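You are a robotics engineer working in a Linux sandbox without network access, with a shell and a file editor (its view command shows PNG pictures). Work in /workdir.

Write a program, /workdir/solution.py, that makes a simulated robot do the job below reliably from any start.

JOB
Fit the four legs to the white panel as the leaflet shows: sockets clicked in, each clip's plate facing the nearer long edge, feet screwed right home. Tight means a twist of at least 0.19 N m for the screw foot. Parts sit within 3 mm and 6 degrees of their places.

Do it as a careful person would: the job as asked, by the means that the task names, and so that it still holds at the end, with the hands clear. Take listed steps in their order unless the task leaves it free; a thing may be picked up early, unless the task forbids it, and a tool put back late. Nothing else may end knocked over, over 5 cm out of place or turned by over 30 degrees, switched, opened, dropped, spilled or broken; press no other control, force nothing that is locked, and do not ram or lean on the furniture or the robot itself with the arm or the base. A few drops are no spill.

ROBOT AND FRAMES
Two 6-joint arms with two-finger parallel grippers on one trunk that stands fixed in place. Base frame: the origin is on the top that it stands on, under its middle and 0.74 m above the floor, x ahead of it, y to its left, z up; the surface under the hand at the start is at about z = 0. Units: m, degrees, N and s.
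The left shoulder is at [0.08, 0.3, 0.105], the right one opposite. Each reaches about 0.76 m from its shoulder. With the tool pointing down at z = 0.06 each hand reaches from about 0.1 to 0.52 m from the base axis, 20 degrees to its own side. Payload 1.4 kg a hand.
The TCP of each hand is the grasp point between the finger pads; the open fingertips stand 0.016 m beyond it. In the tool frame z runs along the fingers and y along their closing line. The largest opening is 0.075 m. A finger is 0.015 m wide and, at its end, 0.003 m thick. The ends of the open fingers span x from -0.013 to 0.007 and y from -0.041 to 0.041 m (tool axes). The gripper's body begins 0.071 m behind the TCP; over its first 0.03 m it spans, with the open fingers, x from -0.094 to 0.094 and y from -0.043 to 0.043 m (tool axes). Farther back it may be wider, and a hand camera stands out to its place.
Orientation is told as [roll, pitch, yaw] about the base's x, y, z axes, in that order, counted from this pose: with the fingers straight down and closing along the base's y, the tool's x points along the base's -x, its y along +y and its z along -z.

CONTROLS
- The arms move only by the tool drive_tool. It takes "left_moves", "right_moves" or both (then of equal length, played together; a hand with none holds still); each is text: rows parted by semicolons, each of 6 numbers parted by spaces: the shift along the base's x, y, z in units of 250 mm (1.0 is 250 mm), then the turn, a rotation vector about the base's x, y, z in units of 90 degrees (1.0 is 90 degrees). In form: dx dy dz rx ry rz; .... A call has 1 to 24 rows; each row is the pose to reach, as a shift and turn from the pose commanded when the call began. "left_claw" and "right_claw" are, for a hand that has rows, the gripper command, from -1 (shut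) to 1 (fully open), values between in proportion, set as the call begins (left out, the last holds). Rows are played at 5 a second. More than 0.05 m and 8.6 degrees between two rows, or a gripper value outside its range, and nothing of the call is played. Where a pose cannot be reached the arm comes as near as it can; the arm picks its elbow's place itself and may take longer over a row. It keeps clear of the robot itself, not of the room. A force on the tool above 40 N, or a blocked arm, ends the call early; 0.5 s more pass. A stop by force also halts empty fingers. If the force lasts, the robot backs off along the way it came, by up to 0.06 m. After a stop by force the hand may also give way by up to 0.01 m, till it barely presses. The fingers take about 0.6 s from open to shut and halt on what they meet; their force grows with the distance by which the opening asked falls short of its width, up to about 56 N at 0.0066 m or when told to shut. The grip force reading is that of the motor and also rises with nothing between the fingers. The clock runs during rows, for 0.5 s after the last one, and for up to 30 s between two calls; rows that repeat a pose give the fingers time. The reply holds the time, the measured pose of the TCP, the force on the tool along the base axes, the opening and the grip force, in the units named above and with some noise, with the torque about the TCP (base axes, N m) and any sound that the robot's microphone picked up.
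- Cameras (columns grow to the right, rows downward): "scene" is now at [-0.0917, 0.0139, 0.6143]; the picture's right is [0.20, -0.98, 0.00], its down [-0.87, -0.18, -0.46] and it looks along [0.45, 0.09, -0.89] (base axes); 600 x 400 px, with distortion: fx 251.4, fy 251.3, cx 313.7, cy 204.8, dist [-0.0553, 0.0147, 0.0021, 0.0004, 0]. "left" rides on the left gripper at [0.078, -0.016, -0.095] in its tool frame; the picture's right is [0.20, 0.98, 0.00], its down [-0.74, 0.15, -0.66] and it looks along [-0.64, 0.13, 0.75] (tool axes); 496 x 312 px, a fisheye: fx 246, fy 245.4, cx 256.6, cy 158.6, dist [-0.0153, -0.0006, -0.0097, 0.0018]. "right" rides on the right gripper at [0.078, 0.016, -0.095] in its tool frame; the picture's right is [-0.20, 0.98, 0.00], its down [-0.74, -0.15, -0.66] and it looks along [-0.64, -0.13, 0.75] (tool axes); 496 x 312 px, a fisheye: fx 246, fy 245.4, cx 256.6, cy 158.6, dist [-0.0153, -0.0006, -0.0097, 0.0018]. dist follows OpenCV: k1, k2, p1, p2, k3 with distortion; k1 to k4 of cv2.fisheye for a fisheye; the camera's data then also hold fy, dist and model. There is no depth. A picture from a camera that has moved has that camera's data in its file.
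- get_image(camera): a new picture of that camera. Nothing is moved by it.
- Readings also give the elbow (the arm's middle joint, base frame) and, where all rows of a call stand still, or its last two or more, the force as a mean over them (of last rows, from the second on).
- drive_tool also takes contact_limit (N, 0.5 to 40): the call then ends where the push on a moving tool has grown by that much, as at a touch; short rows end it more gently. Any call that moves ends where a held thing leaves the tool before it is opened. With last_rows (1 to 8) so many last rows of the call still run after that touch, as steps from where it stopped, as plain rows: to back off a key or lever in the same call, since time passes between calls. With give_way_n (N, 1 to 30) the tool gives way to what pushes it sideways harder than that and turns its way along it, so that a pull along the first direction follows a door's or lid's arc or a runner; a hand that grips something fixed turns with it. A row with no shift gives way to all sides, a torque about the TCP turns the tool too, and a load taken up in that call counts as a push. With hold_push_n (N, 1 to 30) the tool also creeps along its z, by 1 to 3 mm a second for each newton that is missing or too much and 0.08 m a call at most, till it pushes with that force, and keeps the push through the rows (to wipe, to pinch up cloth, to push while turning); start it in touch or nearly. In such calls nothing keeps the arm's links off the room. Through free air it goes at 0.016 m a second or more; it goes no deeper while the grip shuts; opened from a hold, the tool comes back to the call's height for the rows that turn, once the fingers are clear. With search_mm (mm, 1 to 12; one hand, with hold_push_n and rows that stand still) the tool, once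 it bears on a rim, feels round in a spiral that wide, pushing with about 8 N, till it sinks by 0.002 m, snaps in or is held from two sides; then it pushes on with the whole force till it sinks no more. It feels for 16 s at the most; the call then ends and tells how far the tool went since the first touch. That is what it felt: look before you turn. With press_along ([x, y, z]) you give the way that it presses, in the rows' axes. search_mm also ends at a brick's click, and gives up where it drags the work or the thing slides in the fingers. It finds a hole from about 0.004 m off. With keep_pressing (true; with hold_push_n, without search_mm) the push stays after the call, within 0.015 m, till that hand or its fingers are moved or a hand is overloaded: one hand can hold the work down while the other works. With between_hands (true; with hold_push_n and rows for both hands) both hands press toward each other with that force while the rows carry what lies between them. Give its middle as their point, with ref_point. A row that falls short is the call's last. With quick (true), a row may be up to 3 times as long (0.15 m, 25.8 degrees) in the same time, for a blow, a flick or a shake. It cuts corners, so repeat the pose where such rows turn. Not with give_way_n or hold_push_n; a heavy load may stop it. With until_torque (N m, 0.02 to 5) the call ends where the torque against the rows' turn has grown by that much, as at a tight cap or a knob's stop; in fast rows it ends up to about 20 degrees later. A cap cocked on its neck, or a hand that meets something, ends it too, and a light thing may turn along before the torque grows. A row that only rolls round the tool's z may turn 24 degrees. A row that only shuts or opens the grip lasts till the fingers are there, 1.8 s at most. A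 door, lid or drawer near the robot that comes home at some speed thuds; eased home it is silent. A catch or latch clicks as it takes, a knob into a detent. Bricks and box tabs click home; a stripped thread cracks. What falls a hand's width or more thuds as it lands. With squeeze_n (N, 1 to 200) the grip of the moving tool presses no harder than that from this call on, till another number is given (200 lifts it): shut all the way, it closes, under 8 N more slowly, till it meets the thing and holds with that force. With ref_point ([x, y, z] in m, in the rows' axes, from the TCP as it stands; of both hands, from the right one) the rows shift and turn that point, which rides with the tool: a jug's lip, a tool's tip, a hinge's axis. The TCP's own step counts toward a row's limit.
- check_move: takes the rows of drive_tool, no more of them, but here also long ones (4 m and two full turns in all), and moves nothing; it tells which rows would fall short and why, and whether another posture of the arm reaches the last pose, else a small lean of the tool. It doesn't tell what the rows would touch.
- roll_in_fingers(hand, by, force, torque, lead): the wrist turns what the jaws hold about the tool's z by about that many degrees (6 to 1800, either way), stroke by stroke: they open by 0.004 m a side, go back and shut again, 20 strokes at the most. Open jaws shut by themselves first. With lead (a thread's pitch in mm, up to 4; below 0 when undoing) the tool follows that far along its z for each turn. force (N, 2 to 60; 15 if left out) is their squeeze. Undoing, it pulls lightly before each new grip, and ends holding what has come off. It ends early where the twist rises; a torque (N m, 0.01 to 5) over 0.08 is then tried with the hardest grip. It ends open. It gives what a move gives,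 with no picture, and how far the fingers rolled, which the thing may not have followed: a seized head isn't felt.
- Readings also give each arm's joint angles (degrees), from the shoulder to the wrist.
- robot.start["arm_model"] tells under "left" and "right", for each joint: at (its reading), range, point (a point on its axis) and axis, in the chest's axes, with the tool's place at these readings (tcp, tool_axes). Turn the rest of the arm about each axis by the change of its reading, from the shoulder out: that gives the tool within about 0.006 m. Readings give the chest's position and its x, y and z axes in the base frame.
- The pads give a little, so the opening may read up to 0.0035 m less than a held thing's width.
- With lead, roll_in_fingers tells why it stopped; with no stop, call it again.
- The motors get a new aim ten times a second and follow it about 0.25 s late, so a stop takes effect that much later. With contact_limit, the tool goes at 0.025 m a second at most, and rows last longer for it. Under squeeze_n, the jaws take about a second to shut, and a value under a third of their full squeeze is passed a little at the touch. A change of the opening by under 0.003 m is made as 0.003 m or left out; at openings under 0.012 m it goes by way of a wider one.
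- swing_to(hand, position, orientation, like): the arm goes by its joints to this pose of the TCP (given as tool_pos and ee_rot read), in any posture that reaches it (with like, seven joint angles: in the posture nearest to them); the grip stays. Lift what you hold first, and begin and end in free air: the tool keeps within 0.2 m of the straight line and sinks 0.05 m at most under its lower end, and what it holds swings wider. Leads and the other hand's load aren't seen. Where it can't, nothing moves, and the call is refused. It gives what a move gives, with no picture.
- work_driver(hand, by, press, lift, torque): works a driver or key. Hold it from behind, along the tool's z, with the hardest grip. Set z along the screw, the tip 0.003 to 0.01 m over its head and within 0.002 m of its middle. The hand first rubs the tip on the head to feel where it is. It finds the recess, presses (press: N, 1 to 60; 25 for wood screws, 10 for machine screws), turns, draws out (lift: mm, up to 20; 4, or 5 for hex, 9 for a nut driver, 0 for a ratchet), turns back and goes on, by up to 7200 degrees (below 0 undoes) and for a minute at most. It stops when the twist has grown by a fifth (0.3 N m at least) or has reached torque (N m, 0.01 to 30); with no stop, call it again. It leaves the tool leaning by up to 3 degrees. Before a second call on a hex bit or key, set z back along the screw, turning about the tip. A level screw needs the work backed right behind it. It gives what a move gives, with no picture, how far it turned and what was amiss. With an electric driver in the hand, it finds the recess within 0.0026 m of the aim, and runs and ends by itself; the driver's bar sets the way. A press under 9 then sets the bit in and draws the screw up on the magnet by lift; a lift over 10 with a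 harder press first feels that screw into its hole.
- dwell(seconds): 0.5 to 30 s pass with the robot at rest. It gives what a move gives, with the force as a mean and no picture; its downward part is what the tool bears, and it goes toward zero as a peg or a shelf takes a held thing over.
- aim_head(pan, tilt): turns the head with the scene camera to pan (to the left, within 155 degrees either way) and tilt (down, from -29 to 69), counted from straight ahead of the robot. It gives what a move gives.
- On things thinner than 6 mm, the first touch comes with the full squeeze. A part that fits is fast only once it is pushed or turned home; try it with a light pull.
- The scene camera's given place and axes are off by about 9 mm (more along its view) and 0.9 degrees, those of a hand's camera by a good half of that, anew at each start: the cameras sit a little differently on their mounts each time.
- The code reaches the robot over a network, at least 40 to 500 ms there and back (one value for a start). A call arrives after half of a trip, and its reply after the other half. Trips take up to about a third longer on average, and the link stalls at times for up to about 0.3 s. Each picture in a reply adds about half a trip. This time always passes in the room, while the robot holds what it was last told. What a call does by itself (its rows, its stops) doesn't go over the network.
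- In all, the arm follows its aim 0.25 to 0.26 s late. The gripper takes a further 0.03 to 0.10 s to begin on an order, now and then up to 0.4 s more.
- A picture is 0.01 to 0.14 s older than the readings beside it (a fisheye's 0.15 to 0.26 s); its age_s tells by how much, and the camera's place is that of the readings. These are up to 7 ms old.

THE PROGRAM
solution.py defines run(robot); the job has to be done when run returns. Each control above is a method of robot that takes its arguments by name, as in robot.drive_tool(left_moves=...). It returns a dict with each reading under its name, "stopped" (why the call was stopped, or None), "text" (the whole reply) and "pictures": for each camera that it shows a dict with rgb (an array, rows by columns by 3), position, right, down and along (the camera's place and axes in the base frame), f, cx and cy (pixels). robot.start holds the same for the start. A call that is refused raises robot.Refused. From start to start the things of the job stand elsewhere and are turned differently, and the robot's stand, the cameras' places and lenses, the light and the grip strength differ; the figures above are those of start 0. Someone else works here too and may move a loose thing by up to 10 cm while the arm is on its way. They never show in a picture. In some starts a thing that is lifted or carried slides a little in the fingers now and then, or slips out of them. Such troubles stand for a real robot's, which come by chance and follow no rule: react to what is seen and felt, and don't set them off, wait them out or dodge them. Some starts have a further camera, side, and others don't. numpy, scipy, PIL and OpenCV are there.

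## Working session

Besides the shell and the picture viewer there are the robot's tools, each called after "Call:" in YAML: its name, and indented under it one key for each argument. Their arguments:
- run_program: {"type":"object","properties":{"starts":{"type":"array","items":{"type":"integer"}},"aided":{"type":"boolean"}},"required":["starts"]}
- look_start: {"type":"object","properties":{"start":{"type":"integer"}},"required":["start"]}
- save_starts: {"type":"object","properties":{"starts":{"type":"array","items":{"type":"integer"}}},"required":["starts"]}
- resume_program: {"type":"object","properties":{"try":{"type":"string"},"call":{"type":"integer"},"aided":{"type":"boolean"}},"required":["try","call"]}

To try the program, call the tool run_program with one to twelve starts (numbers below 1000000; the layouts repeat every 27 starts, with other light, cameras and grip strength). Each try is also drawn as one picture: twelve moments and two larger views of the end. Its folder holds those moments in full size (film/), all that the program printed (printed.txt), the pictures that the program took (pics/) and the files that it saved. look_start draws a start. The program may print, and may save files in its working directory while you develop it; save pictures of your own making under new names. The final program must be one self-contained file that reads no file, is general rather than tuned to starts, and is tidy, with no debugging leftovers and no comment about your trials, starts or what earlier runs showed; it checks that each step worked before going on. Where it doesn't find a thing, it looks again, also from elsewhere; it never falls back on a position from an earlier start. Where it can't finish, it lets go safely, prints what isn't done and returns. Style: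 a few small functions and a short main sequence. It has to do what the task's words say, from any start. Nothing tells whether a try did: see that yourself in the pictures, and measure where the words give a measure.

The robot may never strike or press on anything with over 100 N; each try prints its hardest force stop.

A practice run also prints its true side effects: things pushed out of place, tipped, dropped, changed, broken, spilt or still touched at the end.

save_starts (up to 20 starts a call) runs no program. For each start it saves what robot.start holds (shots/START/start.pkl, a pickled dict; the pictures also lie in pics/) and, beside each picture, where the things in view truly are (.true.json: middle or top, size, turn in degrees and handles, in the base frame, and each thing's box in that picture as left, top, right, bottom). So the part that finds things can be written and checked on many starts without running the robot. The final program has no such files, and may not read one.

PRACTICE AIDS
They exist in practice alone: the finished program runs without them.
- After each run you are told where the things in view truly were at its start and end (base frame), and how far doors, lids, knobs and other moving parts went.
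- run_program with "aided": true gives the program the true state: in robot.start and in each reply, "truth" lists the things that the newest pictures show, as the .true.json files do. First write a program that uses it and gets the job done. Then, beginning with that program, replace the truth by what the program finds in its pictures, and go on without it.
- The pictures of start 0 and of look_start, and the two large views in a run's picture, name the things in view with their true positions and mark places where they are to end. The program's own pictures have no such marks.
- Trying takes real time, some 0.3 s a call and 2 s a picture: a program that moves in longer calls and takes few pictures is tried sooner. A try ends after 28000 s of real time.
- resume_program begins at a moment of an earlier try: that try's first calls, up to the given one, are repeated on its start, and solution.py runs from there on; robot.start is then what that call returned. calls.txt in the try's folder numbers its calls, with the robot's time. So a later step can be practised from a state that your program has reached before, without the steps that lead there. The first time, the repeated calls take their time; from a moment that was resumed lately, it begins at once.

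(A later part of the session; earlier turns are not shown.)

```bash
cd /workdir; cat src/a_geom.py src/b_view.py src/c_arm.py
```

```text
"""Fits four legs (socket, tube, plinth clip and screw foot) to the white panel."""
import copy

import cv2
import numpy as np
from scipy import ndimage
from scipy.spatial.transform import Rotation


class Failed(Exception):
    """A step that could not be done."""


# ---------------------------------------------------------------- poses (4 x 4, metres and degrees)

def shift(x=0., y=0., z=0.):
    """The pose that shifts; arrays give a stack of poses."""
    pose = np.tile(np.eye(4), np.broadcast(x, y, z).shape + (1, 1))
    pose[..., 0, 3], pose[..., 1, 3], pose[..., 2, 3] = x, y, z
    return pose


def turn(x=0., y=0., z=0.):
    """The pose that turns by a rotation vector; arrays give a stack of poses."""
    vector = np.stack(np.broadcast_arrays(x, y, z), -1)
    pose = np.tile(np.eye(4), vector.shape[:-1] + (1, 1))
    matrices = Rotation.from_rotvec(vector.reshape(-1, 3), degrees=True).as_matrix()
    pose[..., :3, :3] = matrices.reshape(vector.shape[:-1] + (3, 3))
    return pose


def place(pose):
    return pose[..., :3, 3]


def apply(pose, points):
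    return np.asarray(points) @ pose[..., :3, :3].swapaxes(-1, -2) + pose[..., None, :3, 3]


def turn_between(a, b):
    """The rotation vector, in the base's axes, that leads from pose a to pose b."""
    return Rotation.from_matrix(b[..., :3, :3] @ a[..., :3, :3].swapaxes(-1, -2)).as_rotvec(degrees=True)


def yaw_of(pose):
    return np.degrees(np.arctan2(pose[..., 1, 0], pose[..., 0, 0]))


def norm(vectors):
    return np.linalg.norm(vectors, axis=-1)


def circle(radius, z=0., count=24, start=0, end=360):
    angles = np.radians(np.linspace(start, end, count, endpoint=False))
    return np.stack(np.broadcast_arrays(radius * np.cos(angles), radius * np.sin(angles), z), -1)


def lattice(*axes):
    return np.stack(np.meshgrid(*axes, indexing='ij'), -1).reshape(-1, len(axes))


def solve(residuals, x, rounds=4):
    """Gauss-Newton that discounts outliers. Unknowns and residuals are in units of their expected size."""
    for _ in range(rounds):
        r = residuals(x)
        slopes = np.array([(residuals(x + step) - r) / 1e-3 for step in 1e-3 * np.eye(len(x))])
        weighted = slopes / (1 + (r / 2) ** 2)
        x = x - np.linalg.solve(weighted @ slopes.T + np.eye(len(x)), weighted @ r + x)
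    return x


inv = np.linalg.inv

# ---------------------------------------------------------------- the arms' geometry

FINGERS_DOWN = turn(y=180)
SHOULDERS = {'left': np.array([0.06, 0.3, 0.105]), 'right': np.array([0.06, -0.3, 0.105])}
JOINT_RANGE = np.array([[-146, -88, 2, -88, -88, -118], [146, 118, 175, 88, 88, 118]])
LINKS = [shift(x=0.02), shift(z=0.264), shift(-0.06, 0, 0.245), shift(z=0.074), shift(), shift(0.044, 0, 0.1663)]


def link_poses(side, joints):
    """The poses at the ends of the six links; the last is the tool's."""
    pose, poses = shift(*SHOULDERS[side]), []
    for angle, axis, link in zip(np.moveaxis(joints, -1, 0), 'zyyyxz', LINKS):
        pose = pose @ turn(**{axis: angle}) @ link
        poses.append(pose)
    return poses


def tool_at(side, joints):
    return link_poses(side, joints)[-1]


def joints_for(side, tool):
    """The joint angles for a pose of the tool, or nan where the arm is too short."""
    x, y, z = np.moveaxis(place(tool @ inv(LINKS[-1])) - SHOULDERS[side], -1, 0)
    swing = np.degrees(np.arctan2(y, x))
    wrist = (turn(z=-swing) @ tool)[..., :3, :3]
    pitch = np.arctan2(wrist[..., 0, 2], wrist[..., 2, 2]) % (2 * np.pi)
    x, z = np.hypot(x, y) - 0.02 - 0.074 * np.sin(pitch), z - 0.074 * np.cos(pitch)
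    upper, lower = 0.264, np.hypot(0.06, 0.245)
    cosine = (x * x + z * z - upper ** 2 - lower ** 2) / (2 * upper * lower)
    bend = np.arccos(np.where(abs(cosine) <= 1, cosine, np.nan))
    shoulder = np.arctan2(x, z) - np.arctan2(lower * np.sin(bend), upper + lower * np.cos(bend))
    elbow = bend + np.arctan2(0.06, 0.245)
    return np.degrees(np.stack([np.radians(swing), shoulder, elbow, pitch - shoulder - elbow,
                                -np.arcsin(wrist[..., 1, 2].clip(-1, 1)),
                                np.arctan2(wrist[..., 1, 0], wrist[..., 1, 1])], -1))


def joint_room(joints):
    """Degrees left to the nearest end of a joint's range."""
    return np.nan_to_num(np.minimum(joints - JOINT_RANGE[0], JOINT_RANGE[1] - joints).min(-1), nan=-99)


# ---------------------------------------------------------------- pictures

RED, BLUE = 0, 2


def sample(image, pixels):
    return ndimage.map_coordinates(image, [pixels[..., 1], pixels[..., 0]], order=1, mode='nearest')


def given_pose(picture):
    pose = shift(*picture['position'])
    pose[:3, :3] = np.transpose([picture['right'], picture['down'], picture['along']])
    return pose


class View:
    """A picture with its lens, its pose and a map of the pixels that show the room."""

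    def __init__(self, picture, pose):
        self.lens, self.pose, self.over_wood = picture, pose, True
        self.rgb = cv2.GaussianBlur(picture['rgb'].astype(np.float32), (0, 0), 0.7)
        rows, columns = np.indices(self.rgb.shape[:2])
        self.free = np.zeros(rows.shape, np.uint8)
        self.free[3:-3, 3:-3] = 1
        if picture['model'] == 'fisheye':
            self.free[np.hypot(columns - picture['cx'], rows - picture['cy']) > 1.03 * picture['f']] = 0

    def project(self, points, pose=None):
        x, y, z = np.moveaxis(apply(inv(self.pose if pose is None else pose), points), -1, 0)
        k, radius = self.lens['dist'], np.hypot(x, y) + 1e-9
        if self.lens['model'] == 'fisheye':
            angle = np.minimum(np.arctan2(radius, z), 1.4)
            scale = angle * np.polyval([k[3], k[2], k[1], k[0], 1], angle ** 2) / radius
            x, y = x * scale, y * scale
        else:
            z = np.maximum(z, radius / 5)
            x, y, r2 = x / z, y / z, (radius / z) ** 2
            scale = np.polyval([k[4], k[1], k[0], 1], r2) + 2 * (k[2] * y + k[3] * x)
            x, y = x * scale + k[3] * r2, y * scale + k[2] * r2
        return np.stack([self.lens['cx'] + self.lens['f'] * x, self.lens['cy'] + self.lens['fy'] * y], -1)

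    def shows(self, pixels):
        return sample(self.free, pixels) > 0

    def hide(self, points, margin=3):
        """Rules out the pixels of a convex body."""
        hull = cv2.convexHull(np.int32(self.project(points).round()))
        cv2.fillConvexPoly(self.free, hull, 0)
        cv2.polylines(self.free, [hull], True, 0, 2 * margin)

    def rise(self, dark, light, channel):
        """The rise in brightness from some pixels to others, and their mean brightness."""
        if channel is None:
            (red, _), (blue, level) = self.rise(dark, light, RED), self.rise(dark, light, BLUE)
            return np.hypot(red, blue), level
        dark, light = sample(self.rgb[..., channel], dark), sample(self.rgb[..., channel], light)
        return light - dark, (light + dark) / 2

    def edges(self, points, outwards, along, reach, channel):
        """Seeks a rise in a channel (None: any change) across an outline: gives pixels, normals and rises."""
        pixels = self.project(points)
        tangents = self.project(points + 1e-4 * along) - pixels
        normals = tangents[:, ::-1] * [1, -1] / (norm(tangents)[:, None] + 1e-12)
        normals *= np.sign(((self.project(points + 1e-4 * outwards) - pixels) * normals).sum(1))[:, None]
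        steps = np.arange(-reach - 1, reach + 1.1, 0.5)
        across = pixels[:, None] + steps[:, None] * normals[:, None]
        rises = self.rise(across[:, :-2], across[:, 2:], channel)[0]
        best = rises[:, 1:-1].argmax(1) + 1
        before, peak, after = (rises[np.arange(len(best)), best + k] for k in (-1, 0, 1))
        offsets = steps[best + 1] + 0.25 * np.clip((before - after) / (before - 2 * peak + after - 1e-6), -2, 2)
        found = pixels + offsets[:, None] * normals
        sure = self.shows(pixels) & self.shows(found) & (peak >= np.maximum(before, after))
        return found, normals, peak * sure


# ---------------------------------------------------------------- the arms

OPEN = 0.075
FINGER = [(0.016, -0.001, 0.003), (0, -0.015, 0.005), (-0.02, -0.035, 0.011), (-0.04, -0.06, 0.018),
          (-0.055, -0.095, 0.026), (-0.085, -0.095, 0.028)]  # cross sections: z, back edge, thickness
STIFFNESS = np.array([80, 80, 80, 10, 10, 10])  # N m per radian
FRICTION = np.array([0.2, 0.35, 0.5, 0.3, 0.3, 0.3])  # how far each joint trails its aim
BACKLASH = np.array([0.14, 0.01, 0.01, 0.02, 0.05, 0.05])  # play that the readings do not show


def box(xs, ys, zs):
    return lattice(xs, ys, zs)


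def hand_blocks(width):
    """The fingers and their slide as convex blocks in the tool's frame."""
    blocks = [box([-0.095, 0.007], [-0.045, 0.045], [-0.085, -0.07])]
    for side in (-1, 1):
        cuts = [box([back, 0.007], side * (width / 2 + np.array([0, thick])), [z]) for z, back, thick in FINGER]
        blocks += [np.vstack(pair) for pair in zip(cuts, cuts[1:])]
    return blocks


def gravity_load(joints):
    """The torque that the arm's own weight puts on each joint."""
    shoulder, elbow, wrist = np.moveaxis(np.sin(np.radians(np.cumsum(joints[..., 1:4], -1) - [0, 14, 0])), -1, 0)
    loads = np.cumsum([1.6 * wrist, 5.1 * elbow, 8.4 * shoulder], 0)[::-1]
    return np.stack([0 * wrist, *loads, 0 * wrist, 0 * wrist], -1)


class Arm:
    """One arm. Its poses are true ones: the readings corrected by the calibration."""

    def __init__(self, robot, side):
        self.robot, self.side, self.sign = robot, side, np.sign(SHOULDERS[side][1])
        self.offsets, self.sag, self.play = np.zeros((3, 6))
        self.joints = self.aim = self.held = None
        self.base, self.clicks = np.eye(4), 0
        self.read(robot.start, anew=True)
        self.mount = inv(tool_at(side, self.joints)) @ given_pose(robot.start['pictures'][side])  # the camera on the tool

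    def read(self, reply, anew=False):
        """Takes in a reply; anew tells that the robot has changed the aim by itself."""
        reading = shift(*reply[self.side + '_tool_pos'])
        reading[:3, :3] = Rotation.from_euler('xyz', reply[self.side + '_ee_rot'], degrees=True).as_matrix()
        joints = joints_for(self.side, reading @ FINGERS_DOWN)
        if self.joints is not None:
            self.play = np.clip(self.play + joints - self.joints, -BACKLASH, BACKLASH)
        self.joints, self.reply = joints, reply
        self.aim = joints if anew or reply['stopped'] else self.aim
        self.width = reply[self.side + '_grip_width']
        self.force, self.torque = (np.array(reply[self.side + name]) for name in ('_wrist_force', '_torque'))
        heard = ' '.join(line for line in reply['text'].splitlines() if line.startswith('heard'))
        self.clicks += ('snap' in heard) - ('pop' in heard)
        return reply

    def links(self, joints):
        return [self.base @ link for link in link_poses(self.side, joints + self.offsets + self.sag * gravity_load(joints))]

    def true_tool(self, joints):
        return self.links(joints)[-1]

    @property
    def tool(self):
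        return self.true_tool(self.joints - self.play)

    def readings_for(self, tool):
        joints = joints_for(self.side, inv(self.base) @ tool) - self.offsets
        return joints - self.sag * gravity_load(joints - self.sag * gravity_load(joints))

    def drive(self, aims, width=None, **options):
        """One call through the given joint aims; tells whether it got to the end."""
        start, poses = tool_at(self.side, self.aim), tool_at(self.side, np.array(aims))
        rows = np.hstack([(place(poses) - place(start)) / 0.25, turn_between(start, poses) / 90])
        options[self.side + '_moves'] = '; '.join(' '.join('%.6f' % value for value in row) for row in rows)
        if width is not None:
            options[self.side + '_claw'] = float(np.clip(2 * width / OPEN - 1, -1, 1))
        self.aim = aims[-1]
        reply = self.read(self.robot.drive_tool(**options))
        TRACE(self, len(aims))
        if 'out of reach' in reply['text']:  # the robot's aim is then unknown, until a swing to where it stands
            self.read(self.robot.swing_to(hand=self.side, position=list(reply[self.side + '_tool_pos']),
                                          orientation=list(reply[self.side + '_ee_rot'])), anew=True)
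            return False
        return not reply['stopped']

    def follow(self, path, step=0.04):
        """Goes through a list of joint angles; tells whether it got to the end."""
        corners = np.vstack([self.aim, path])
        if joint_room(corners[1:]).min() < -0.5:
            raise Failed('a pose is out of the %s arm\'s reach' % self.side)
        fine = np.vstack([np.linspace(a, b, 40) for a, b in zip(corners, corners[1:])])
        poses = tool_at(self.side, fine)
        steps = np.maximum(norm(np.diff(place(poses), axis=0)) / step, norm(turn_between(poses[:-1], poses[1:])) / 7)
        way = np.r_[0, np.cumsum(steps)]
        marks = np.linspace(0, way[-1], int(way[-1]) + 2)[1:]
        aims = np.transpose([np.interp(marks, way, column) for column in fine.T])
        return all(self.drive(aims[first:first + 24]) for first in range(0, len(aims), 24))

    def step_to(self, tool):
        """A short move that allows for the joints' friction."""
        error = self.readings_for(tool) - (self.joints - self.play)
        way = np.sign(error) * (abs(error) > 0.06)
        return self.follow([self.aim + way * (abs(error) + np.maximum(0, 0.6 * FRICTION - way * (self.aim - self.joints)))])

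    def slide_to(self, tool, step=0.012):
        """Goes straight to a pose, step by step; tells whether nothing held it up."""
        start, way, turned = self.tool, place(tool) - place(self.tool), turn_between(self.tool, tool)
        for part in np.linspace(0, 1, 2 + int(max(norm(way) / step, norm(turned) / 4)))[1:]:
            pose = turn(*part * turned) @ start
            pose[:3, 3] = place(start) + part * way
            if not self.step_to(pose) or (place(pose) - place(self.tool)) @ way > (0.004 + step / 5) * norm(way):
                return False
        return True

    def settle(self, tool, within=0.0007, tries=6):
        for _ in range(tries):
            if norm(place(self.tool) - place(tool)) < within and norm(turn_between(self.tool, tool)) < 1:
                break
            self.step_to(tool)

    def lead(self, joints, point, force, moment=0):
        """How far the aims must lead the joints for a force at a point, and a moment."""
        links = self.links(joints)
        pivots = [SHOULDERS[self.side]] + [place(link) for link in links]
        return np.degrees(np.stack([(link[..., :3, axis] * (np.cross(point - pivot, force) + moment)).sum(-1)
                                    for link, pivot, axis in zip(links, pivots, (2, 1, 1, 1, 0, 2))], -1) / STIFFNESS)

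    def push(self, force):
        """Presses the held part down from where it stands."""
        return self.follow([self.joints + self.lead(self.joints, place(self.tool @ self.held.pose), [0, 0, -force])], 0.008)

    def grip(self, width, squeeze=200):
        self.drive([self.aim], width, squeeze_n=squeeze)

    def look(self):
        """A view from the hand's camera, with the fingers ruled out."""
        self.drive([self.aim])
        view = View(self.robot.get_image(camera=self.side)['pictures'][self.side], self.tool @ self.mount)
        view.joints = self.joints - self.play
        view.tool, view.width = self.tool, self.width  # DEBUG
        for block in hand_blocks(self.width):
            view.hide(apply(self.tool, block))
        return view
```

```bash
cd /workdir; cat src/d_room.py src/e_cal.py src/f_parts.py
```

```text
# ---------------------------------------------------------------- keeping clear of things

def block(x, y, top, half_x=0., half_y=0., radius=0., yaw=0.):
    """An obstacle: an upright box with rounded corners that stands on the table."""
    return [x, y, top, half_x, half_y, radius, np.radians(yaw)]


def gaps(points, blocks):
    """The distance from each point to the nearest obstacle; below 0 inside."""
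    x, y, z = np.moveaxis(np.asarray(points, np.float32), -1, 0)
    nearest = z
    for x0, y0, top, half_x, half_y, radius, yaw in np.array(blocks, np.float32):
        a = abs((x - x0) * np.cos(yaw) + (y - y0) * np.sin(yaw)) - half_x
        b = abs((y - y0) * np.cos(yaw) - (x - x0) * np.sin(yaw)) - half_y
        aside, above = np.sqrt(a.clip(0) ** 2 + b.clip(0) ** 2) - radius, z - top
        nearest = np.minimum(nearest, np.sqrt(aside.clip(0) ** 2 + above.clip(0) ** 2)
                             + np.maximum(aside, above).clip(None, 0))
    return nearest


def balls(start, end, radius, count):
    return np.c_[np.linspace(start, end, count), np.full(count, radius)]


def finger_balls(width):
    """The fingers as balls (x, y, z, radius) in the tool's frame."""
    rows = []
    for side in (-1, 1):
        for z, back, thick in FINGER[:5]:
            y, count = side * (width + thick) / 2, 2 + int((0.007 - back) / 0.02)
            rows.append(balls([0.007 - thick / 2, y, z], [back + thick / 2, y, z], thick / 2, count))
    return np.vstack(rows)


def body_balls(side):
    """The rest of the hand, with its camera."""
    camera = [0.08, -0.016 * np.sign(SHOULDERS[side][1]), -0.1]
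    return np.vstack([balls([x, -0.032, -0.084], [x, 0.032, -0.084], 0.014, 4) for x in (-0.005, -0.03, -0.058, -0.083)]
                     + [balls([-0.044, 0, -0.11], [-0.044, 0, -0.2], 0.036, 4),
                        balls([0.01, 0, -0.107], camera, 0.01, 4), balls(camera, camera, 0.022, 1)])


ARM_BALLS = {1: balls([0, 0, -0.1], [0, 0, 0], 0.05, 2), 2: balls([0, 0, -0.2], [0, 0, 0], 0.04, 5),
             3: balls([0, 0, 0], [-0.06, 0, 0], 0.038, 3)}  # by link
STANDS = [block(0, 0, 0.7, radius=0.045)] + [block(x, y, top, *size) for x, y, _ in SHOULDERS.values()
                                             for top, size in ((0.14, (0.015, 0.01, 0.035)), (0.02, (0.036, 0.1)))]
RACK_TOP = 0.026
RACKS = block(0.3, 0.1, RACK_TOP + 0.001, 1, 1)  # they look like the table, so they are taken to be everywhere


def ball_gaps(poses, shape, blocks):
    return (gaps(apply(poses, shape[:, :3]), blocks) - shape[:, 3]).min(-1)


def self_gap(arm, joints, width):
    """How far the hand stays from where the robot would stop it, to keep it off its own body."""
    links, (x, y, _) = link_poses(arm.side, joints), SHOULDERS[arm.side]
    finger = np.array([[0, 0.002, 0.004, 0.061], [-0.009, 0.006, -0.058, 0.077], [-0.074, 0.006, -0.063, 0.078]])
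    finger[:, 1] += width / 2
    hand = np.vstack([finger, finger * [1, -1, 1, 1], [0.087, -0.018 * arm.sign, -0.112, 0.069],
                      [-0.045, 0, -0.188, 0.089], [-0.031, 0, -0.067, 0.103]])
    points = apply(links[-1], hand[:, :3])
    upper_arm = np.moveaxis(apply(links[1], [[0, 0, -0.264], [-0.036, 0, 0]])[..., None, :], -3, 0)
    stand, pole = np.array([[[x, y - 0.072, 0.035], [x, y + 0.072, 0.035]], [[0.02, 0, 0], [-0.17, 0, 0.5]]])
    nearest = np.inf
    for (start, end), slack in (upper_arm, 0), (stand, 0.006), (pole, 0):
        part = (((points - start) * (end - start)).sum(-1) / norm(end - start) ** 2).clip(0, 1)
        nearest = np.minimum(nearest, norm(points - start - part[..., None] * (end - start)) + slack)
    return (nearest - hand[:, 3]).min(-1)


def clearance(arm, joints, blocks, width=OPEN, load=None):
    """How far the arm, and the balls of its load, stay from the obstacles."""
    links = arm.links(joints)
    fingers = np.vstack([finger_balls(width)] + ([] if load is None else [load]))
    return np.min([self_gap(arm, joints, width), ball_gaps(links[-1], fingers, blocks + STANDS),
                   ball_gaps(links[-1], body_balls(arm.side), blocks + STANDS + [RACKS])]
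                  + [ball_gaps(links[k], link, blocks + STANDS[:1]) for k, link in ARM_BALLS.items()], 0)


def plan_way(arm, goal, blocks, load=None):
    """Joint angles that lead to the goal through free air, by up to three random points between."""
    start, random = arm.joints, np.random.default_rng(0)
    parts = np.linspace(0, 1, 17)[:, None]
    ends = clearance(arm, np.array([start, goal]), blocks, arm.width, load)
    for vias, count in (0, 1), (1, 150), (2, 300), (2, 600), (3, 600):
        between = np.linspace(start, goal, vias + 2)[1:-1] if vias != 2 else np.array([start, goal])
        lifts = random.normal([0, -8, 15, -25, 0, 0], [10, 12, 15, 15, 12, 12], (count, vias, 6))
        between = np.clip(between + lifts * random.uniform(0.3, 1.5, (count, vias, 1)), *(JOINT_RANGE + [[4], [-4]]))
        ways = np.concatenate([np.tile(start, (count, 1, 1)), between, np.tile(goal, (count, 1, 1))], 1)
        ways = ways[np.argsort((abs(np.diff(ways, axis=1)) @ [2, 2, 2, 1, 1, 0.5]).sum(1))]
        for group in np.array_split(ways, count // 25 + 1):
            steps = (group[:, :-1, None] * (1 - parts) + group[:, 1:, None] * parts).reshape(len(group), -1, 6)
            tips = place(tool_at(arm.side, steps))
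            wanted = np.min([np.full(tips.shape[:2], 0.025), ends[0] - 0.002 + 0.2 * norm(tips - tips[:, :1]),
                             ends[1] - 0.002 + 0.2 * norm(tips - tips[:, -1:])], 0)
            free = (clearance(arm, steps, blocks, arm.width, load) >= wanted).all(1)
            if free.any():
                return group[free.argmax(), 1:]
    raise Failed('no free way for the %s arm' % arm.side)


# ---------------------------------------------------------------- the panel, and calibration on it

PANEL_TOP, PANEL_HALF = 0.018, (0.12, 0.15)
HOLES = np.array([[0.07, -0.1, 0], [0.07, 0.1, 0], [-0.07, -0.1, 0], [-0.07, 0.1, 0]])
HOLE_RADIUS = 0.0073
CELL = 0.004
MAP = lattice(np.arange(-0.12, 0.72, CELL), np.arange(-0.68, 0.96, CELL)).reshape(210, -1, 2)


def map_points(z):
    return np.dstack([MAP, np.full(MAP.shape[:2], z)]).reshape(-1, 3)


def from_above(view, z):
    """The view's colours on a level map at height z, and the cells that it shows."""
    pixels = view.project(map_points(z)).reshape(MAP.shape).astype(np.float32)
    return cv2.remap(view.rgb, pixels, None, cv2.INTER_LINEAR), view.shows(pixels)


def head_view(robot, pan, tilt):
    robot.aim_head(pan=pan, tilt=tilt)
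    picture = robot.get_image(camera='scene')['pictures']['scene']
    return View(picture, given_pose(picture))


def find_panel(view):
    """The rough pose of the white oblong with wood around it, or None."""
    rgb, seen = from_above(view, PANEL_TOP)
    blue = rgb[..., BLUE] / (rgb[..., RED] + 1)
    wood = np.median(blue[seen & (MAP[..., 0] > 0) & (MAP[..., 0] < 0.45) & (abs(MAP[..., 1]) < 0.5)])
    white = np.float32(seen & (blue > 1.35 * wood) & (rgb[..., RED] > 0.6 * np.median(rgb[seen][:, RED])))
    cells = np.c_[lattice(*[np.arange(-50, 51) * CELL] * 2), np.zeros(101 ** 2)]
    fits = []
    for yaw in range(-20, 21, 2):
        beyond = (abs(apply(turn(z=-yaw), cells)[:, :2]) - PANEL_HALF).max(1).reshape(101, 101)
        inside, around = (beyond < 0) & (beyond > -0.03), (beyond > 0) & (beyond < 0.025)
        score = cv2.filter2D(white, -1, inside / inside.sum() - around / around.sum(), borderType=cv2.BORDER_CONSTANT)
        fits.append((score.max(), yaw, *MAP.reshape(-1, 2)[score.argmax()]))
    score, yaw, x, y = max(fits)
    return shift(x, y, PANEL_TOP) @ turn(z=yaw) if score > 0.5 else None


def panel_outline(panel, eye):
    """Points on the holes' rims and the panel's edges, with the ways to the white side and along them."""
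    rim = circle(1, count=16)
    points, inwards = [hole + HOLE_RADIUS * rim for hole in HOLES], [rim] * 4
    for axis, sign in (0, 1), (0, -1), (1, 1), (1, -1):
        out, along = sign * np.eye(3)[axis], np.eye(3)[1 - axis]
        steps = np.linspace(0.03, PANEL_HALF[1 - axis] - 0.01, 10)
        if axis == 1 or (place(inv(panel) @ eye) - PANEL_HALF[axis] * out) @ out < 0:  # the long sides are white too
            points.append(PANEL_HALF[axis] * out + np.r_[steps, -steps][:, None] * along)
            inwards.append(np.tile(-out, (20, 1)))
    return np.vstack(points), np.vstack(inwards), np.cross(np.vstack(inwards), [0, 0, 1])


def panel_edges(view, panel, reach):
    """Measures the panel's outline: points in its frame, the pixels where they show and the normals there."""
    points, inwards, along = panel_outline(panel, view.pose)
    rotation = panel[:3, :3].T
    found, normals, rise = view.edges(apply(panel, points), inwards @ rotation, along @ rotation, reach, BLUE)
    return points[rise > 8], found[rise > 8], normals[rise > 8]


def panel_holes(view, panel, reach):
    """As panel_edges, for the holes' middles alone, which can be told from much farther off."""
    blue = view.rgb[..., BLUE]
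    around = cv2.morphologyEx(blue, cv2.MORPH_CLOSE, cv2.getStructuringElement(cv2.MORPH_ELLIPSE, (29, 29)))
    _, labels, stats, middles = cv2.connectedComponentsWithStats(np.uint8(blue < 0.72 * around))
    spots = [np.full(2, -999.)]
    for k, (_, _, width, height, area) in enumerate(stats):
        if 12 < area < 600 and area > 0.55 * width * height:
            ring = sample(blue, middles[k] + circle(max(width, height) / 2 + 4)[:, :2])
            if ring.std() < 0.08 * ring.mean() and ring.mean() > np.percentile(blue, 60):
                spots.append(middles[k])
    spots, expected = np.array(spots), view.project(apply(panel, HOLES))
    slides = (spots[:, None] - expected).reshape(-1, 2)
    misses = norm(expected[:, None] + slides[:, None, None] - spots)
    best = np.argmin(misses.min(2).clip(0, 15).sum(1) + 10 * (norm(slides) / reach) ** 2)
    met = misses[best].min(1) < 15
    met &= met.sum() >= 3
    found = spots[misses[best].argmin(1)[met]]
    return np.repeat(HOLES[met], 2, 0), np.repeat(found, 2, 0), np.tile(np.eye(2), (met.sum(), 1))


def fingertips(arm, views):
    """The tips of the open fingers in the tool's frame, and their pixels: what stays dark in all views."""
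    tips = np.array([[0.005, side * (OPEN / 2 + 0.0014), 0.015] for side in (-1, 1)])
    still, pixels = np.percentile([view.rgb[..., RED] for view in views], 70, axis=0).astype(np.float32), []
    for corner in np.int32(views[0].project(tips, arm.mount)) - [45, 30]:
        patch = cv2.resize(still[corner[1]:corner[1] + 80, corner[0]:corner[0] + 90], None, fx=4, fy=4)
        labels = ndimage.label(patch < (np.percentile(patch[-20:], 10) + np.percentile(patch[:160], 60)) / 2)[0]
        rows, columns = np.nonzero(labels == np.bincount(labels[-1])[1:].argmax() + 1)
        pixels.append(corner + np.array([columns[rows < rows.min() + 8].mean(), rows.min() - 0.5]) / 4 - 0.375)
    return tips, np.array(pixels)


def calibration_postures(arm, panel, blocks, lens, count=9):
    """Postures, as unlike as may be, from which the hand's camera sees all four holes."""
    bearing = np.degrees(np.arctan2(*(place(panel) - SHOULDERS[arm.side])[1::-1]))
    joints = np.random.default_rng(1).uniform([bearing - 60, -35, 30, 30, -40, -105], [bearing + 60, 50, 130, 84, 40, 105],
                                              (40000, 6))
    joints = joints[gravity_load(joints)[:, 1] > 1]  # with less load, the shoulder falls through its play
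    cameras = tool_at(arm.side, joints) @ arm.mount
    pixels = lens.project(apply(panel, HOLES), cameras)
    roomy = ndimage.distance_transform_edt(lens.free) > 12
    good = sample(np.uint8(roomy), pixels).all(1) & (place(cameras)[:, 2] < 0.3)
    good &= norm(place(cameras) - place(panel)) < 0.42
    joints = joints[good]
    joints = joints[clearance(arm, joints, blocks) > 0.03]
    if len(joints) < count:
        raise Failed('the %s hand has no view of the panel' % arm.side)
    chosen = [np.argmin(norm(joints - arm.joints))]
    while len(chosen) < count:
        chosen.append(norm((joints[:, None] - joints[chosen]) / joints.std(0)).min(1).argmax())
    return sorted(joints[chosen], key=lambda q: q[5])


def calibrate(views, rough):
    """Fits each arm's joint offsets, sag and camera mount to its views of the panel; gives the panel's pose."""
    tips, mounts = {arm: fingertips(arm, views[arm]) for arm in views}, {arm: arm.mount for arm in views}

    def adopt(x):
        for arm, own in zip(views, x[3:].reshape(-1, 20)):
            arm.offsets = own[:6] * [1.5, 0.7, 1, 2, 2, 3.5]
            arm.sag = np.r_[0, [0.03, 0.09, 0.15] + own[6:9] * [0.03, 0.06, 0.12], 0, 0]
            arm.mount = mounts[arm] @ shift(*own[9:12] * 0.004) @ turn(*own[12:15] * 0.5)
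            stand = shift(*SHOULDERS[arm.side])
            arm.base = stand @ shift(*own[15:18] * 0.003) @ turn(*own[18:] * 0.5 - [0, 0.5]) @ inv(stand)
            for view, tool in zip(views[arm], arm.true_tool(np.array([view.joints for view in views[arm]]))):
                view.pose = tool @ arm.mount
        return shift(*x[:2] * 0.01) @ rough @ turn(z=x[2] * 2)

    def residuals(x):
        panel = adopt(x)
        misses = [((view.project(apply(panel, points)) - found) * normals).sum(1) / noise for view, points, found, normals in marks]
        for arm, (points, found) in tips.items():
            misses += [(views[arm][0].project(points, arm.mount) - found).ravel() / 2] * 40
        return np.concatenate(misses)

    x = np.zeros(3 + 20 * len(views))
    for measure, reach, noise in (panel_holes, 40, 8), (panel_holes, 15, 2), (panel_edges, 4, 1), (panel_edges, 2, 1):
        panel = adopt(x)
        marks = [(view, *measure(view, panel, reach)) for arm in views for view in views[arm]]
        x = solve(residuals, x)
    misses = abs(residuals(x))
    DUMP('cal', dict(rough=rough, mounts=list(mounts.values()), views=[[slim(v) for v in views[arm]] for arm in views]))  # DEBUG
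    DEBUG('cal', np.median(misses) * noise, len(misses), place(adopt(x)), x[2] * 2, x[3:].reshape(-1, 20).round(1), misses[-164:-156] * 2)
    if np.median(misses) > 1 or len(misses) < 50 * len(marks):
        raise Failed('the hands\' views of the panel do not agree')
    return adopt(x)


# ---------------------------------------------------------------- the parts and their outlines

# A part's frame has its origin in the middle of its lower end and z along its axis; a clip's plate faces +x.
PROFILES = {'socket': [[(0.007, 0), (0.007, 0.012)], [(0.0268, 0.0125), (0.0268, 0.016)], [(0.0196, 0.016), (0.0196, 0.04)]],
            'tube': [[(0.0158, 0), (0.0158, 0.095)]],
            'foot': [[(0.0105, 0), (0.0105, 0.024)], [(0.0256, 0.024), (0.0256, 0.0355), (0.023, 0.038)]]}  # convex pieces: (radius, z)
HEIGHT = {'panel': 0, 'socket': 0.04, 'tube': 0.095, 'clip': 0.018, 'foot': 0.038}
MOUTH = {'socket': 0.017, 'tube': 0.0122}
CLIP = np.vstack([circle(0.0166, 0, 15, 0, 161), circle(0.0205, 0, 14, 150, 12),  # half of its cross section
                  [[0.0205, 0.006, 0], [0.026, 0.006, 0], [0.026, 0.022, 0], [0.03, 0.022, 0]]])


def sides(corners, spacing=0.004):
    """Points along a line of corners, and its direction at each."""
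    pairs = [(a + part * (b - a), (b - a) / norm(b - a)) for a, b in zip(corners, corners[1:])
             for count in [max(1, round(norm(b - a) / spacing))] for part in (np.arange(count) + 0.5) / count]
    return np.array(pairs).swapaxes(0, 1)


def silhouette(kind, eye):
    """The outline of a round part as seen from a point in its frame."""
    sight = ([0, 0, HEIGHT[kind] / 2] - eye) / norm([0, 0, HEIGHT[kind] / 2] - eye)
    across = np.linalg.svd([sight])[2][1:].T

    def flat(points):
        return np.float32((points - eye) @ across / ((points - eye) @ sight)[:, None])

    pieces = [np.vstack([circle(radius, z, 40) for radius, z in piece]) for piece in PROFILES[kind]]
    hulls = [piece[cv2.convexHull(flat(piece), returnPoints=False).ravel()] for piece in pieces]
    outline = []
    for hull in hulls:
        points, along = sides(np.vstack([hull, hull[:1]]))
        outwards = np.cross(along, points - eye)
        outwards *= np.sign(((points - hull.mean(0)) * outwards).sum(1))[:, None] / norm(outwards)[:, None]
        others = [flat(other) for other in hulls if other is not hull]
        bare = [all(cv2.pointPolygonTest(other, spot, False) < 0 for other in others) for spot in flat(points).tolist()]
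        outline.append(np.array([points, outwards, along])[:, bare])
    return np.concatenate(outline, 1)


def clip_outline(eye, top_only):
    """The edges of a clip that show from a point in its frame."""
    section, top = np.vstack([CLIP, CLIP[::-1] * [1, -1, 1]]), [0, 0, HEIGHT['clip']]
    points, along = sides(section + top)
    if top_only:
        return points, np.cross(along, [0, 0, 1]), along
    uprights = [corner + [[0, 0, 0], top] for side in (-1, 1) for corner in CLIP[[14, 15, -2, -1]] * [1, side, 1]]
    points, along = np.concatenate([sides(line, 0.003) for line in [section + top, section + [0, 0, 0.0005]] + uprights], 1)
    solid = cv2.erode(cv2.fillPoly(np.zeros((400, 400), np.uint8), [np.int32(section[:, :2] / 0.0002 + 200)], 1), None)
    rays = points + np.linspace(0, 1, 25)[:, None, None] * (eye - points) * (top[2] - points[:, 2:]) / (eye[2] - points[:, 2:])
    hidden = sample(solid, rays / 0.0002 + 200).any(0)
    return np.array([points, np.cross(along, points - eye), along])[:, ~hidden]


def outline(kind, eye, over_wood):
    """Points where a part shows an edge, the ways to its brighter side, and the ways along it."""
    top = HEIGHT[kind]
    if kind == 'panel':
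        return panel_outline(np.eye(4), shift(*eye))
    if kind == 'clip':
        return clip_outline(eye, over_wood)
    edges = silhouette(kind, eye)
    if kind == 'foot':
        return edges
    rim = circle(1, 0, 24)
    mouth = np.array([MOUTH[kind] * rim + [0, 0, top], rim, np.cross(rim, [0, 0, 1])])
    if kind == 'tube':  # its top is a bright ring
        ring = np.array([0.0153 * rim + [0, 0, top], -rim, np.cross(rim, [0, 0, 1])])
        edges = np.concatenate([edges[:, edges[0, :, 2] < top - 0.002], ring[:, rim @ eye > 0.03]], 1)
    return np.concatenate([edges, mouth], 1)


def outline_in(view, kind, pose):
    points, outwards, along = outline(kind, place(inv(pose) @ view.pose), view.over_wood)
    return points, outwards @ pose[:3, :3].T, along @ pose[:3, :3].T


def channel_of(view, kind):
    """A clip is bluer than wood; against other things any change of colour has to do."""
    return {'panel': BLUE, 'clip': BLUE if view.over_wood else None}.get(kind, RED)


def contrast(views, kind, pose, slides, blur=2.5):
    """How well the views show the part's outline at the pose, for each of some slides of it."""
    total, count = 0, 0
    for view in views:
        points, outwards, _ = outline_in(view, kind, pose)
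        points = apply(pose, points)
        pixels = view.project(points)
        normals = view.project(points + 1e-4 * outwards) - pixels
        normals *= blur / (norm(normals)[:, None] + 1e-12)
        pixels = view.project(points + slides[:, None])
        rise, level = view.rise(pixels - normals, pixels + normals, channel_of(view, kind))
        seen = view.shows(pixels + normals) & view.shows(pixels - normals)
        total = total + (np.clip(rise / (level + 10) / (0.35 if kind == 'clip' else 0.6), -1, 1) * seen).sum(1)
        count = count + 0.7 * seen.sum(1) + 0.3 * len(points)
    return total / count


def refine(views, kind, pose, freedom, reaches=(6, 3, 2)):
    """Fits the part's outline to the edges in the views; freedom holds the expected shifts and turns."""
    middle = shift(z=HEIGHT[kind] / 2)
    free = np.nonzero(freedom)[0]

    def moved(x):
        change = np.zeros(6)
        change[free] = x[:len(free)] * np.array(freedom)[free]
        return shift(*change[:3]) @ pose @ middle @ turn(*change[3:]) @ inv(middle)

    def residuals(x):
        now, slips = moved(x), np.r_[x[len(free):], 0, 0].reshape(-1, 2) * 0.7
        return np.concatenate([((view.project(apply(now, points)) + slip - found) * normals).sum(1)
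                               for slip, (view, points, found, normals) in zip(slips, marks)]) / (0.35 * reach)

    x = np.zeros(len(free) + 2 * len(views) - 2)  # all views but the last may be a little off
    for reach in reaches:
        marks, now, count = [], moved(x), 0
        for view in views:
            points, outwards, along = outline_in(view, kind, now)
            found, normals, rise = view.edges(apply(now, points), outwards, along, reach + (view is not views[-1]),
                                              channel_of(view, kind))
            marks.append((view, points[rise > 4], found[rise > 4], normals[rise > 4]))
            count += 0.7 * view.shows(found).sum() + 0.3 * len(points)
        x = solve(residuals, x, 3)
    return moved(x), (1 / (1 + residuals(x) ** 2)).sum() / count


def find_part(views, kind, near, reach=0.02):
    """The pose of a part that lies near a point, and how much of its outline the views bear out."""
    steps = np.arange(-reach, reach + 1e-6, 0.0025 if kind == 'clip' else 0.004)
    slides = lattice(steps, steps, [0] if kind == 'clip' else [-0.008, 0, 0.008])
    turns = {'socket': [np.eye(4)] + [turn(*33 * way) for way in circle(1, count=8)],
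             'clip': turn(z=np.arange(0, 360, 12))}.get(kind, [np.eye(4)])
    guesses = []
    for turned in turns:
        pose = shift(*near) @ turned @ shift(z=-HEIGHT[kind] / 2)
        scores = contrast(views, kind, pose, slides)
        guesses.append((scores.max(), shift(*slides[scores.argmax()]) @ pose))
    guesses.sort(key=lambda guess: -guess[0])
    freedom = [0.005] * 3 + {'socket': [8, 8, 0], 'tube': [1, 1, 0], 'clip': [3, 3, 8], 'foot': [3, 3, 0]}[kind]
    return max((refine(views, kind, pose, freedom, (5, 4, 3, 2)) for _, pose in guesses[:3]), key=lambda fit: fit[1])
```

```bash
cd /workdir; cat src/g_grasp.py src/h_survey.py src/i_bench.py src/j_plan.py
```

```text
# ---------------------------------------------------------------- choosing a grasp

GRIP_WIDTH = {'socket': 0.039, 'tube': 0.032, 'clip': 0.041, 'foot': 0.051}
TIP_HEIGHT = {'socket': 0.023, 'tube': 0.075, 'clip': 0.006, 'foot': 0.028}  # of the fingertips on the part
LEANS = np.arange(-45, 66, 5)
SPINS = np.arange(0, 360, 10)
LIFT = 0.045
BACK = 0.05


class Part:
    def __init__(self, kind, pose):
        self.kind, self.pose = kind, pose

    @property
    def middle(self):
        return place(self.pose @ shift(z=HEIGHT[self.kind] / 2))

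    def blocks(self):
        if self.kind == 'clip':
            x, y, top = place(self.pose @ shift(0.028, 0, 0.018))
            return [block(x, y, top, 0.002, 0.022, yaw=yaw_of(self.pose)),
                    block(*place(self.pose @ shift(z=0.018)), radius=0.021)]
        lean = np.hypot(*self.pose[:2, 2])
        return [block(*place(self.pose @ shift(z=z)) + [0, 0, lean * radius], radius=radius)
                for piece in PROFILES[self.kind] for radius, z in piece[1:2]]

    def balls(self):
        ends = apply(self.pose, [[0, 0, min(0.016, HEIGHT[self.kind] / 2)], [0, 0, HEIGHT[self.kind] - 0.012]])
        return balls(*ends, {'clip': 0.034, 'tube': 0.018}.get(self.kind, 0.028), 5)

    def hide_in(self, view, lowest=0):
        for piece in PROFILES.get(self.kind, [[(0.036, 0), (0.036, 0.018)]]):
            view.hide(apply(self.pose, np.vstack([circle(radius, max(z, lowest)) for radius, z in piece])))


def grasps(kind):
    """Poses of the tool in a part's frame, by lean and by spin about its axis."""
    leans, spins = LEANS[:, None], SPINS[None]
    deeper = np.where(kind == 'tube', 0.01, 0.) + 0 * leans
    on_axis = shift(-0.002 + 0.004 * (leans < 0), 0, deeper - 0.015)
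    return turn(z=spins) @ shift(z=TIP_HEIGHT[kind] + deeper) @ turn(y=-leans) @ FINGERS_DOWN @ on_axis


def opening(kind):
    return min(GRIP_WIDTH[kind] + 0.018, OPEN)


def backed(tool, by):
    return tool @ shift(z=-by)


def risks(arm, tools, blocks, width, push=0, slack=0):
    """How awkward it is to pass through each list of tool poses, and push at the first; inf where it cannot be done.
    Slack takes so many degrees and millimetres off the margins."""
    joints = arm.readings_for(np.stack(tools))
    able = joint_room(joints).min(0) > 3 - slack
    risk = np.full(able.shape, np.inf)
    if able.any():
        joints = joints[:, able]
        pressing = joints[0] + arm.lead(joints[0], place(tools[0][able]), [0, 0, -push])
        room = np.minimum(joint_room(joints).min(0), joint_room(pressing) + 2)
        free = np.minimum(clearance(arm, joints, blocks, width).min(0), self_gap(arm, pressing, width - 0.018))
        awkward = (joints[0, :, 4] / 50) ** 2 + (joints[0, :, 5] / 100) ** 2 + (np.ptp(joints, axis=0).max(1) / 40) ** 4
        awkward += 2 * (gravity_load(joints[0])[:, 1] < 0.5) + (norm(pressing - joints[0]) / 20) ** 2
        awkward += 8 * np.exp(-free / 0.004) + 4 * np.exp(-room / 5)
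        risk[able] = np.where((free > -0.001 * (1 + slack)) & (room > 3 - slack), awkward, np.inf)
    return risk


def grasp_risks(arm, kind, pose, blocks, lift=LIFT, back=BACK, push=0):
    """The risk of each grasp of a part at a pose, with the ways straight up and straight back from there."""
    tools = pose @ grasps(kind)
    aside = abs((SPINS + 90) % 180 - 90) * (kind == 'clip')  # the fingers must miss both a clip's plate and its gap
    risk = np.full(tools.shape[:2], np.inf)
    tools = tools[:, aside <= 20]
    way = [tools, shift(z=lift / 2) @ tools, shift(z=lift) @ tools] + [backed(tools, back / k) for k in (1, 2) if back]
    risk[:, aside <= 20] = risks(arm, way, blocks, opening(kind), push)
    lowest = apply(pose @ grasps(kind), finger_balls(opening(kind))[:, :3])[..., 2].min(-1)
    dip = min(RACK_TOP, place(pose @ shift(z=TIP_HEIGHT[kind]))[2]) - lowest  # a low finger may meet a rack
    return risk + (aside / 25) ** 2 + ((LEANS[:, None] - 15) / 35) ** 2 + (dip.clip(0) / 0.006) ** 2


def paired(kind, pick, put):
    """The risks of picking a part up and putting it down; a round part may be put down at any spin."""
    return pick + (put if kind == 'clip' else put.min(1, keepdims=True))


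# ---------------------------------------------------------------- surveying the table

TABLE = (MAP[..., 0] > -0.08) & (MAP[..., 0] < 0.56) & (MAP[..., 1] > -0.56) & (MAP[..., 1] < 0.86)


def colours(view, z):
    """Maps of the cells at height z that the view shows as wood, as black, as grey and as white."""
    rgb, seen = from_above(view, z)
    blue, red = (rgb[..., BLUE] + 4) / (rgb[..., RED] + 4), rgb[..., RED]
    blue = blue / np.percentile(blue[seen & TABLE], 25)
    red = red / np.median(red[seen & TABLE & (blue < 1.15)])
    wood = blue < 1.25
    black = ~wood & (red < 0.5)
    grey = ~black & (blue > 1.55) & (red < 1.1)
    return np.float32([wood, black, grey, ~wood & ~black & ~grey]) * seen


def oblong(half, middle=(0, 0), yaw=0):
    """How far the cells of a filter lie outside an oblong."""
    cells = np.c_[lattice(*[np.arange(-65, 66) * CELL] * 2), np.zeros(131 ** 2)]
    return (abs(apply(turn(z=-yaw), cells)[:, :2] - middle) - half).max(1).reshape(131, 131)


def find_leaflet(views, panel):
    """The leaning leaflet as obstacles, found by its lower edge."""
    wood, *others = sum(colours(view, 0) for view in views)
    paper = (sum(others) - wood) / (sum(others) + wood + 1)
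    paper[gaps(map_points(0.01), panel_blocks(panel)).reshape(paper.shape) < 0] = 0
    fits = []
    for yaw in range(-30, 31, 2):
        beyond = oblong((0.02, 0.21), (0.02, 0), yaw)
        inside, around = beyond < 0, (beyond > 0) & (oblong((0.03, 0.25), (0, 0), yaw) < 0)
        score = cv2.filter2D(paper, -1, inside / inside.sum() - around / around.sum(), borderType=cv2.BORDER_CONSTANT)
        score[MAP[..., 0] < panel[0, 3] + PANEL_HALF[0]] = 0
        fits.append((score.max(), yaw, *MAP.reshape(-1, 2)[score.argmax()]))
    score, yaw, x, y = max(fits)
    DEBUG('leaflet', score, yaw, place(shift(x, y) @ turn(z=yaw) @ shift(0.0965)))
    if score < 0.5:
        raise Failed('the leaflet is not to be seen')
    return [block(*place(shift(x, y) @ turn(z=yaw) @ shift(0.15 + z / 2))[:2], z + 0.055, 0.155, 0.215, yaw=yaw)
            for z in np.arange(0, 0.25, 0.055)]


def panel_blocks(panel):
    yaw = yaw_of(panel)
    clamps = apply(panel, [[0, side * (PANEL_HALF[1] + 0.014), 0] for side in (-1, 1)])
    return [block(*place(panel), *PANEL_HALF, yaw=yaw)] + [block(x, y, *size, yaw=yaw) for x, y, _ in clamps
                                                           for size in ((0.024, 0.013, 0.026), (0.031, 0.008, 0.008))]


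def peaks(share, least, open_cells):
    """The places where a map has its highest values."""
    share = share * open_cells
    tops = (share == ndimage.maximum_filter(share, 13)) & (share > least)
    return MAP[tops][np.argsort(-share[tops])]


def best_views(views, point):
    """The three views that show most of a point's surroundings from nearest."""
    def worth(view):
        return view.shows(view.project(circle(0.025) + point)).mean() ** 2 / norm(place(view.pose) - point)

    return sorted(views, key=worth)[-3:]


def loose_parts(views, fixed):
    """The parts that the views show clear of the fixed things."""
    open_cells = TABLE & (gaps(map_points(0.01), fixed + STANDS).reshape(TABLE.shape) > 0.008)
    wood, black, grey, white = sum(colours(view, 0.035) for view in views)
    sites = [(kind, [*spot, z]) for kind, z in (('tube', 0.048), ('socket', 0.028), ('foot', 0.02)) for spot in
             peaks(cv2.GaussianBlur(black / (black + 2 * wood + white + 0.5), (0, 0), 2), 0.3, open_cells)]
    for z in 0.01, 0.01 + RACK_TOP:
        wood, black, grey, white = sum(colours(view, z + 0.003) for view in views)
        sites += [('clip', [*spot, z]) for spot in
                  peaks(cv2.GaussianBlur(grey / (grey + black + wood + white + 0.5), (0, 0), 4), 0.1, open_cells)]
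    fits = [(*find_part(best_views(views, middle), kind, middle, 0.02 if kind == 'clip' else 0.012), kind)
            for kind, middle in sites]
    found = []
    for pose, score, kind in sorted(fits, key=lambda fit: -fit[1]):
        part = Part(kind, pose)
        if score > 0.4 and all(norm((part.middle - other.middle)[:2]) > 0.035 for other in found):
            DEBUG('site', kind, score, TRUE(part))
            found.append(part)
    return found

# ---------------------------------------------------------------- what is known of the table

UNSEEN = [block(0.3, 0.1, 0.1, 1, 1), block(0.8, 0.1, 0.28, 0.33, 0.45)]  # room for things not yet looked at
NEAR_LOOK, FAR_LOOK, PARKED = np.array([[0, -20, 100, 84, 0, 90], [0, 0, 85, 70, 0, -90], [50, -20, 100, 80, 0, 0]])
SWEEPS = {'left': (range(-85, 141, 25), range(100, -51, -25)), 'right': (range(-70, 81, 25), range(50, -51, -25))}


def mirrored(arm, joints):
    """A posture of the left arm, for either arm."""
    return joints * [arm.sign, 1, 1, 1, arm.sign, arm.sign]


class Bench:
    """The arms and the things around them. While one arm works, the other is parked."""

    def __init__(self, robot):
        self.robot = robot
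        self.arms = [Arm(robot, side) for side in SHOULDERS]
        self.panel, self.fixed, self.surveys = None, UNSEEN, 0
        self.loose, self.legs = [], [{} for _ in HOLES]
        self.vacated = {kind: [] for kind in KINDS}  # where parts stood upright before they were taken
        self.thread_left = [THREAD for _ in HOLES]  # degrees until each foot is down; None once it is tight

    def hole(self, leg):
        """The pose of a leg's hole, with x toward the nearer long edge."""
        return self.panel @ shift(*HOLES[leg]) @ turn(z=180 * (HOLES[leg, 0] < 0))

    def blocks(self, arm, but=None):
        parts = self.loose + [part for leg in self.legs for part in leg.values()]
        other_arm = block(0.1, -0.38 * arm.sign, 0.6, 0.05, 0.1, 0.08)
        return self.fixed + [other_arm] + [each for part in parts if part is not but for each in part.blocks()]

    def travel(self, arm, goal):
        load = None if arm.held is None else arm.held.balls()
        if not arm.follow(plan_way(arm, goal, self.blocks(arm) + [RACKS], load)):
            raise Failed('the %s arm was stopped on its way' % arm.side)

    def park(self, but=None):
        for arm in self.arms:
            if arm is not but and abs(arm.aim - mirrored(arm, PARKED)).max() > 1:
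                self.travel(arm, mirrored(arm, PARKED))

    def views_from(self, arm, postures):
        self.park(but=arm)
        arm.grip(OPEN)
        views = []
        for joints in postures:
            self.travel(arm, joints)
            views.append(arm.look())
        return views

    def calibrate(self):
        """Finds the panel and calibrates both arms on it."""
        for arm in self.arms:
            arm.follow([arm.joints + [0, -15, 15, -10, 0, 0]])
        self.park()
        looks = (find_panel(head_view(self.robot, *aim)) for aim in ((15, 58), (0, 50), (35, 62)))
        rough = next((pose for pose in looks if pose is not None), None)
        if rough is None:
            raise Failed('the panel is not to be seen')
        self.panel = calibrate({arm: self.views_from(arm, calibration_postures(arm, rough, self.blocks(arm), arm.look()))
                                for arm in self.arms}, rough)

    def survey(self):
        """Looks over the whole table for the loose parts, each time from other places."""
        views, aside = [], self.surveys * 10 % 25
        self.surveys += 1
        for arm in self.arms:
            postures = np.array([mirrored(arm, look + [swing - aside, 0, 0, 0, 0, 0])
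                                 for look, swings in zip((NEAR_LOOK, FAR_LOOK), SWEEPS[arm.side]) for swing in swings])
            views += self.views_from(arm, postures[clearance(arm, postures, self.blocks(arm)) > 0.02])
        SURVEYED(self, views)
        if self.fixed is UNSEEN:
            self.fixed = panel_blocks(self.panel) + find_leaflet(views, self.panel)
        self.loose = loose_parts(views, self.fixed)
        DEBUG('survey', *['%s %s' % (part.kind, TRUE(part)) for part in self.loose], sep='\n   ')


# ---------------------------------------------------------------- choosing what to move

KINDS = ('socket', 'tube', 'clip', 'foot')
SEAT = {'socket': -0.0125, 'tube': 0.005, 'clip': 0.0275, 'foot': 0.0865}  # a part's lower end over the panel
ENTRY = {'socket': 0.0125, 'tube': 0.0225, 'clip': 0.0725, 'foot': 0.0135}  # how far it slides to get there
CLIP_LEAD = 5  # screwing the foot home turns the clip back by about so many degrees
OVER = 0.035
PUSH = 33
BETWEEN_ARMS = lattice([0.11, 0.13], np.arange(-0.14, 0.15, 0.02), [0])


def seat_of(bench, kind, leg):
    return bench.hole(leg) @ shift(z=SEAT[kind]) @ turn(z=CLIP_LEAD)


def seat_risks(bench, arm, kind, leg):
    return grasp_risks(arm, kind, seat_of(bench, kind, leg), bench.blocks(arm), ENTRY[kind] + OVER, 0, PUSH * (kind == 'socket'))


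def free_spots(bench, kind):
    """Poses at which a part can be set down to be grasped anew."""
    spots, columns = [], [[x, y, 1, *rest] for x, y, _, *rest in bench.blocks(bench.arms[0])]
    for places, most in (BETWEEN_ARMS, 3), (np.reshape(bench.vacated[kind], (-1, 3)), 6):
        room = gaps(places + [0, 0, 0.2], columns)
        for spot in places[np.argsort(abs(places[:, 1]) / 10 - room.clip(None, 0.07))]:
            if len(spots) < most and gaps(spot + [0, 0, 0.2], columns) > 0.04 and all(norm(spot - other) > 0.05 for other in spots):
                spots.append(spot)
    return [shift(*spot) @ turn(z=yaw) for spot in spots for yaw in (range(0, 360, 30) if kind == 'clip' else [0])]


def next_move(bench, kind):
    """The safest way to get a part to a leg that lacks it: the arm, the part, the risks of putting it down,
    and either the leg or a spot where it has to be set down on the way."""
    parts = [part for part in bench.loose if part.kind == kind]
    picks = {(arm, part): grasp_risks(arm, kind, part.pose, bench.blocks(arm, part)) for arm in bench.arms for part in parts}
    seats = [(arm, leg, seat_risks(bench, arm, kind, leg)) for arm in bench.arms for leg in range(4) if kind not in bench.legs[leg]]
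    moves = [(paired(kind, picks[arm, part], put).min(), arm, part, put, leg, None) for arm, leg, put in seats for part in parts]
    if all(move[0] > 5 for move in moves):
        for spot in free_spots(bench, kind):
            there = {arm: grasp_risks(arm, kind, spot, bench.blocks(arm)) for arm in bench.arms}
            onward = 3 + min(paired(kind, there[arm], put).min() for arm, _, put in seats)
            moves += [(paired(kind, pick, there[arm]).min() + onward, arm, part, there[arm], None, spot)
                      for (arm, part), pick in picks.items()]
    risk, *move = min(moves, key=lambda move: move[0], default=[np.inf])
    if risk == np.inf:
        raise Failed('no %s can be got to its place' % kind)
    DEBUG('move', kind, 'leg', move[3], 'risk', risk, move[0].side, move[1].middle, 'direct' if move[4] is None else place(move[4]))
    return move
```

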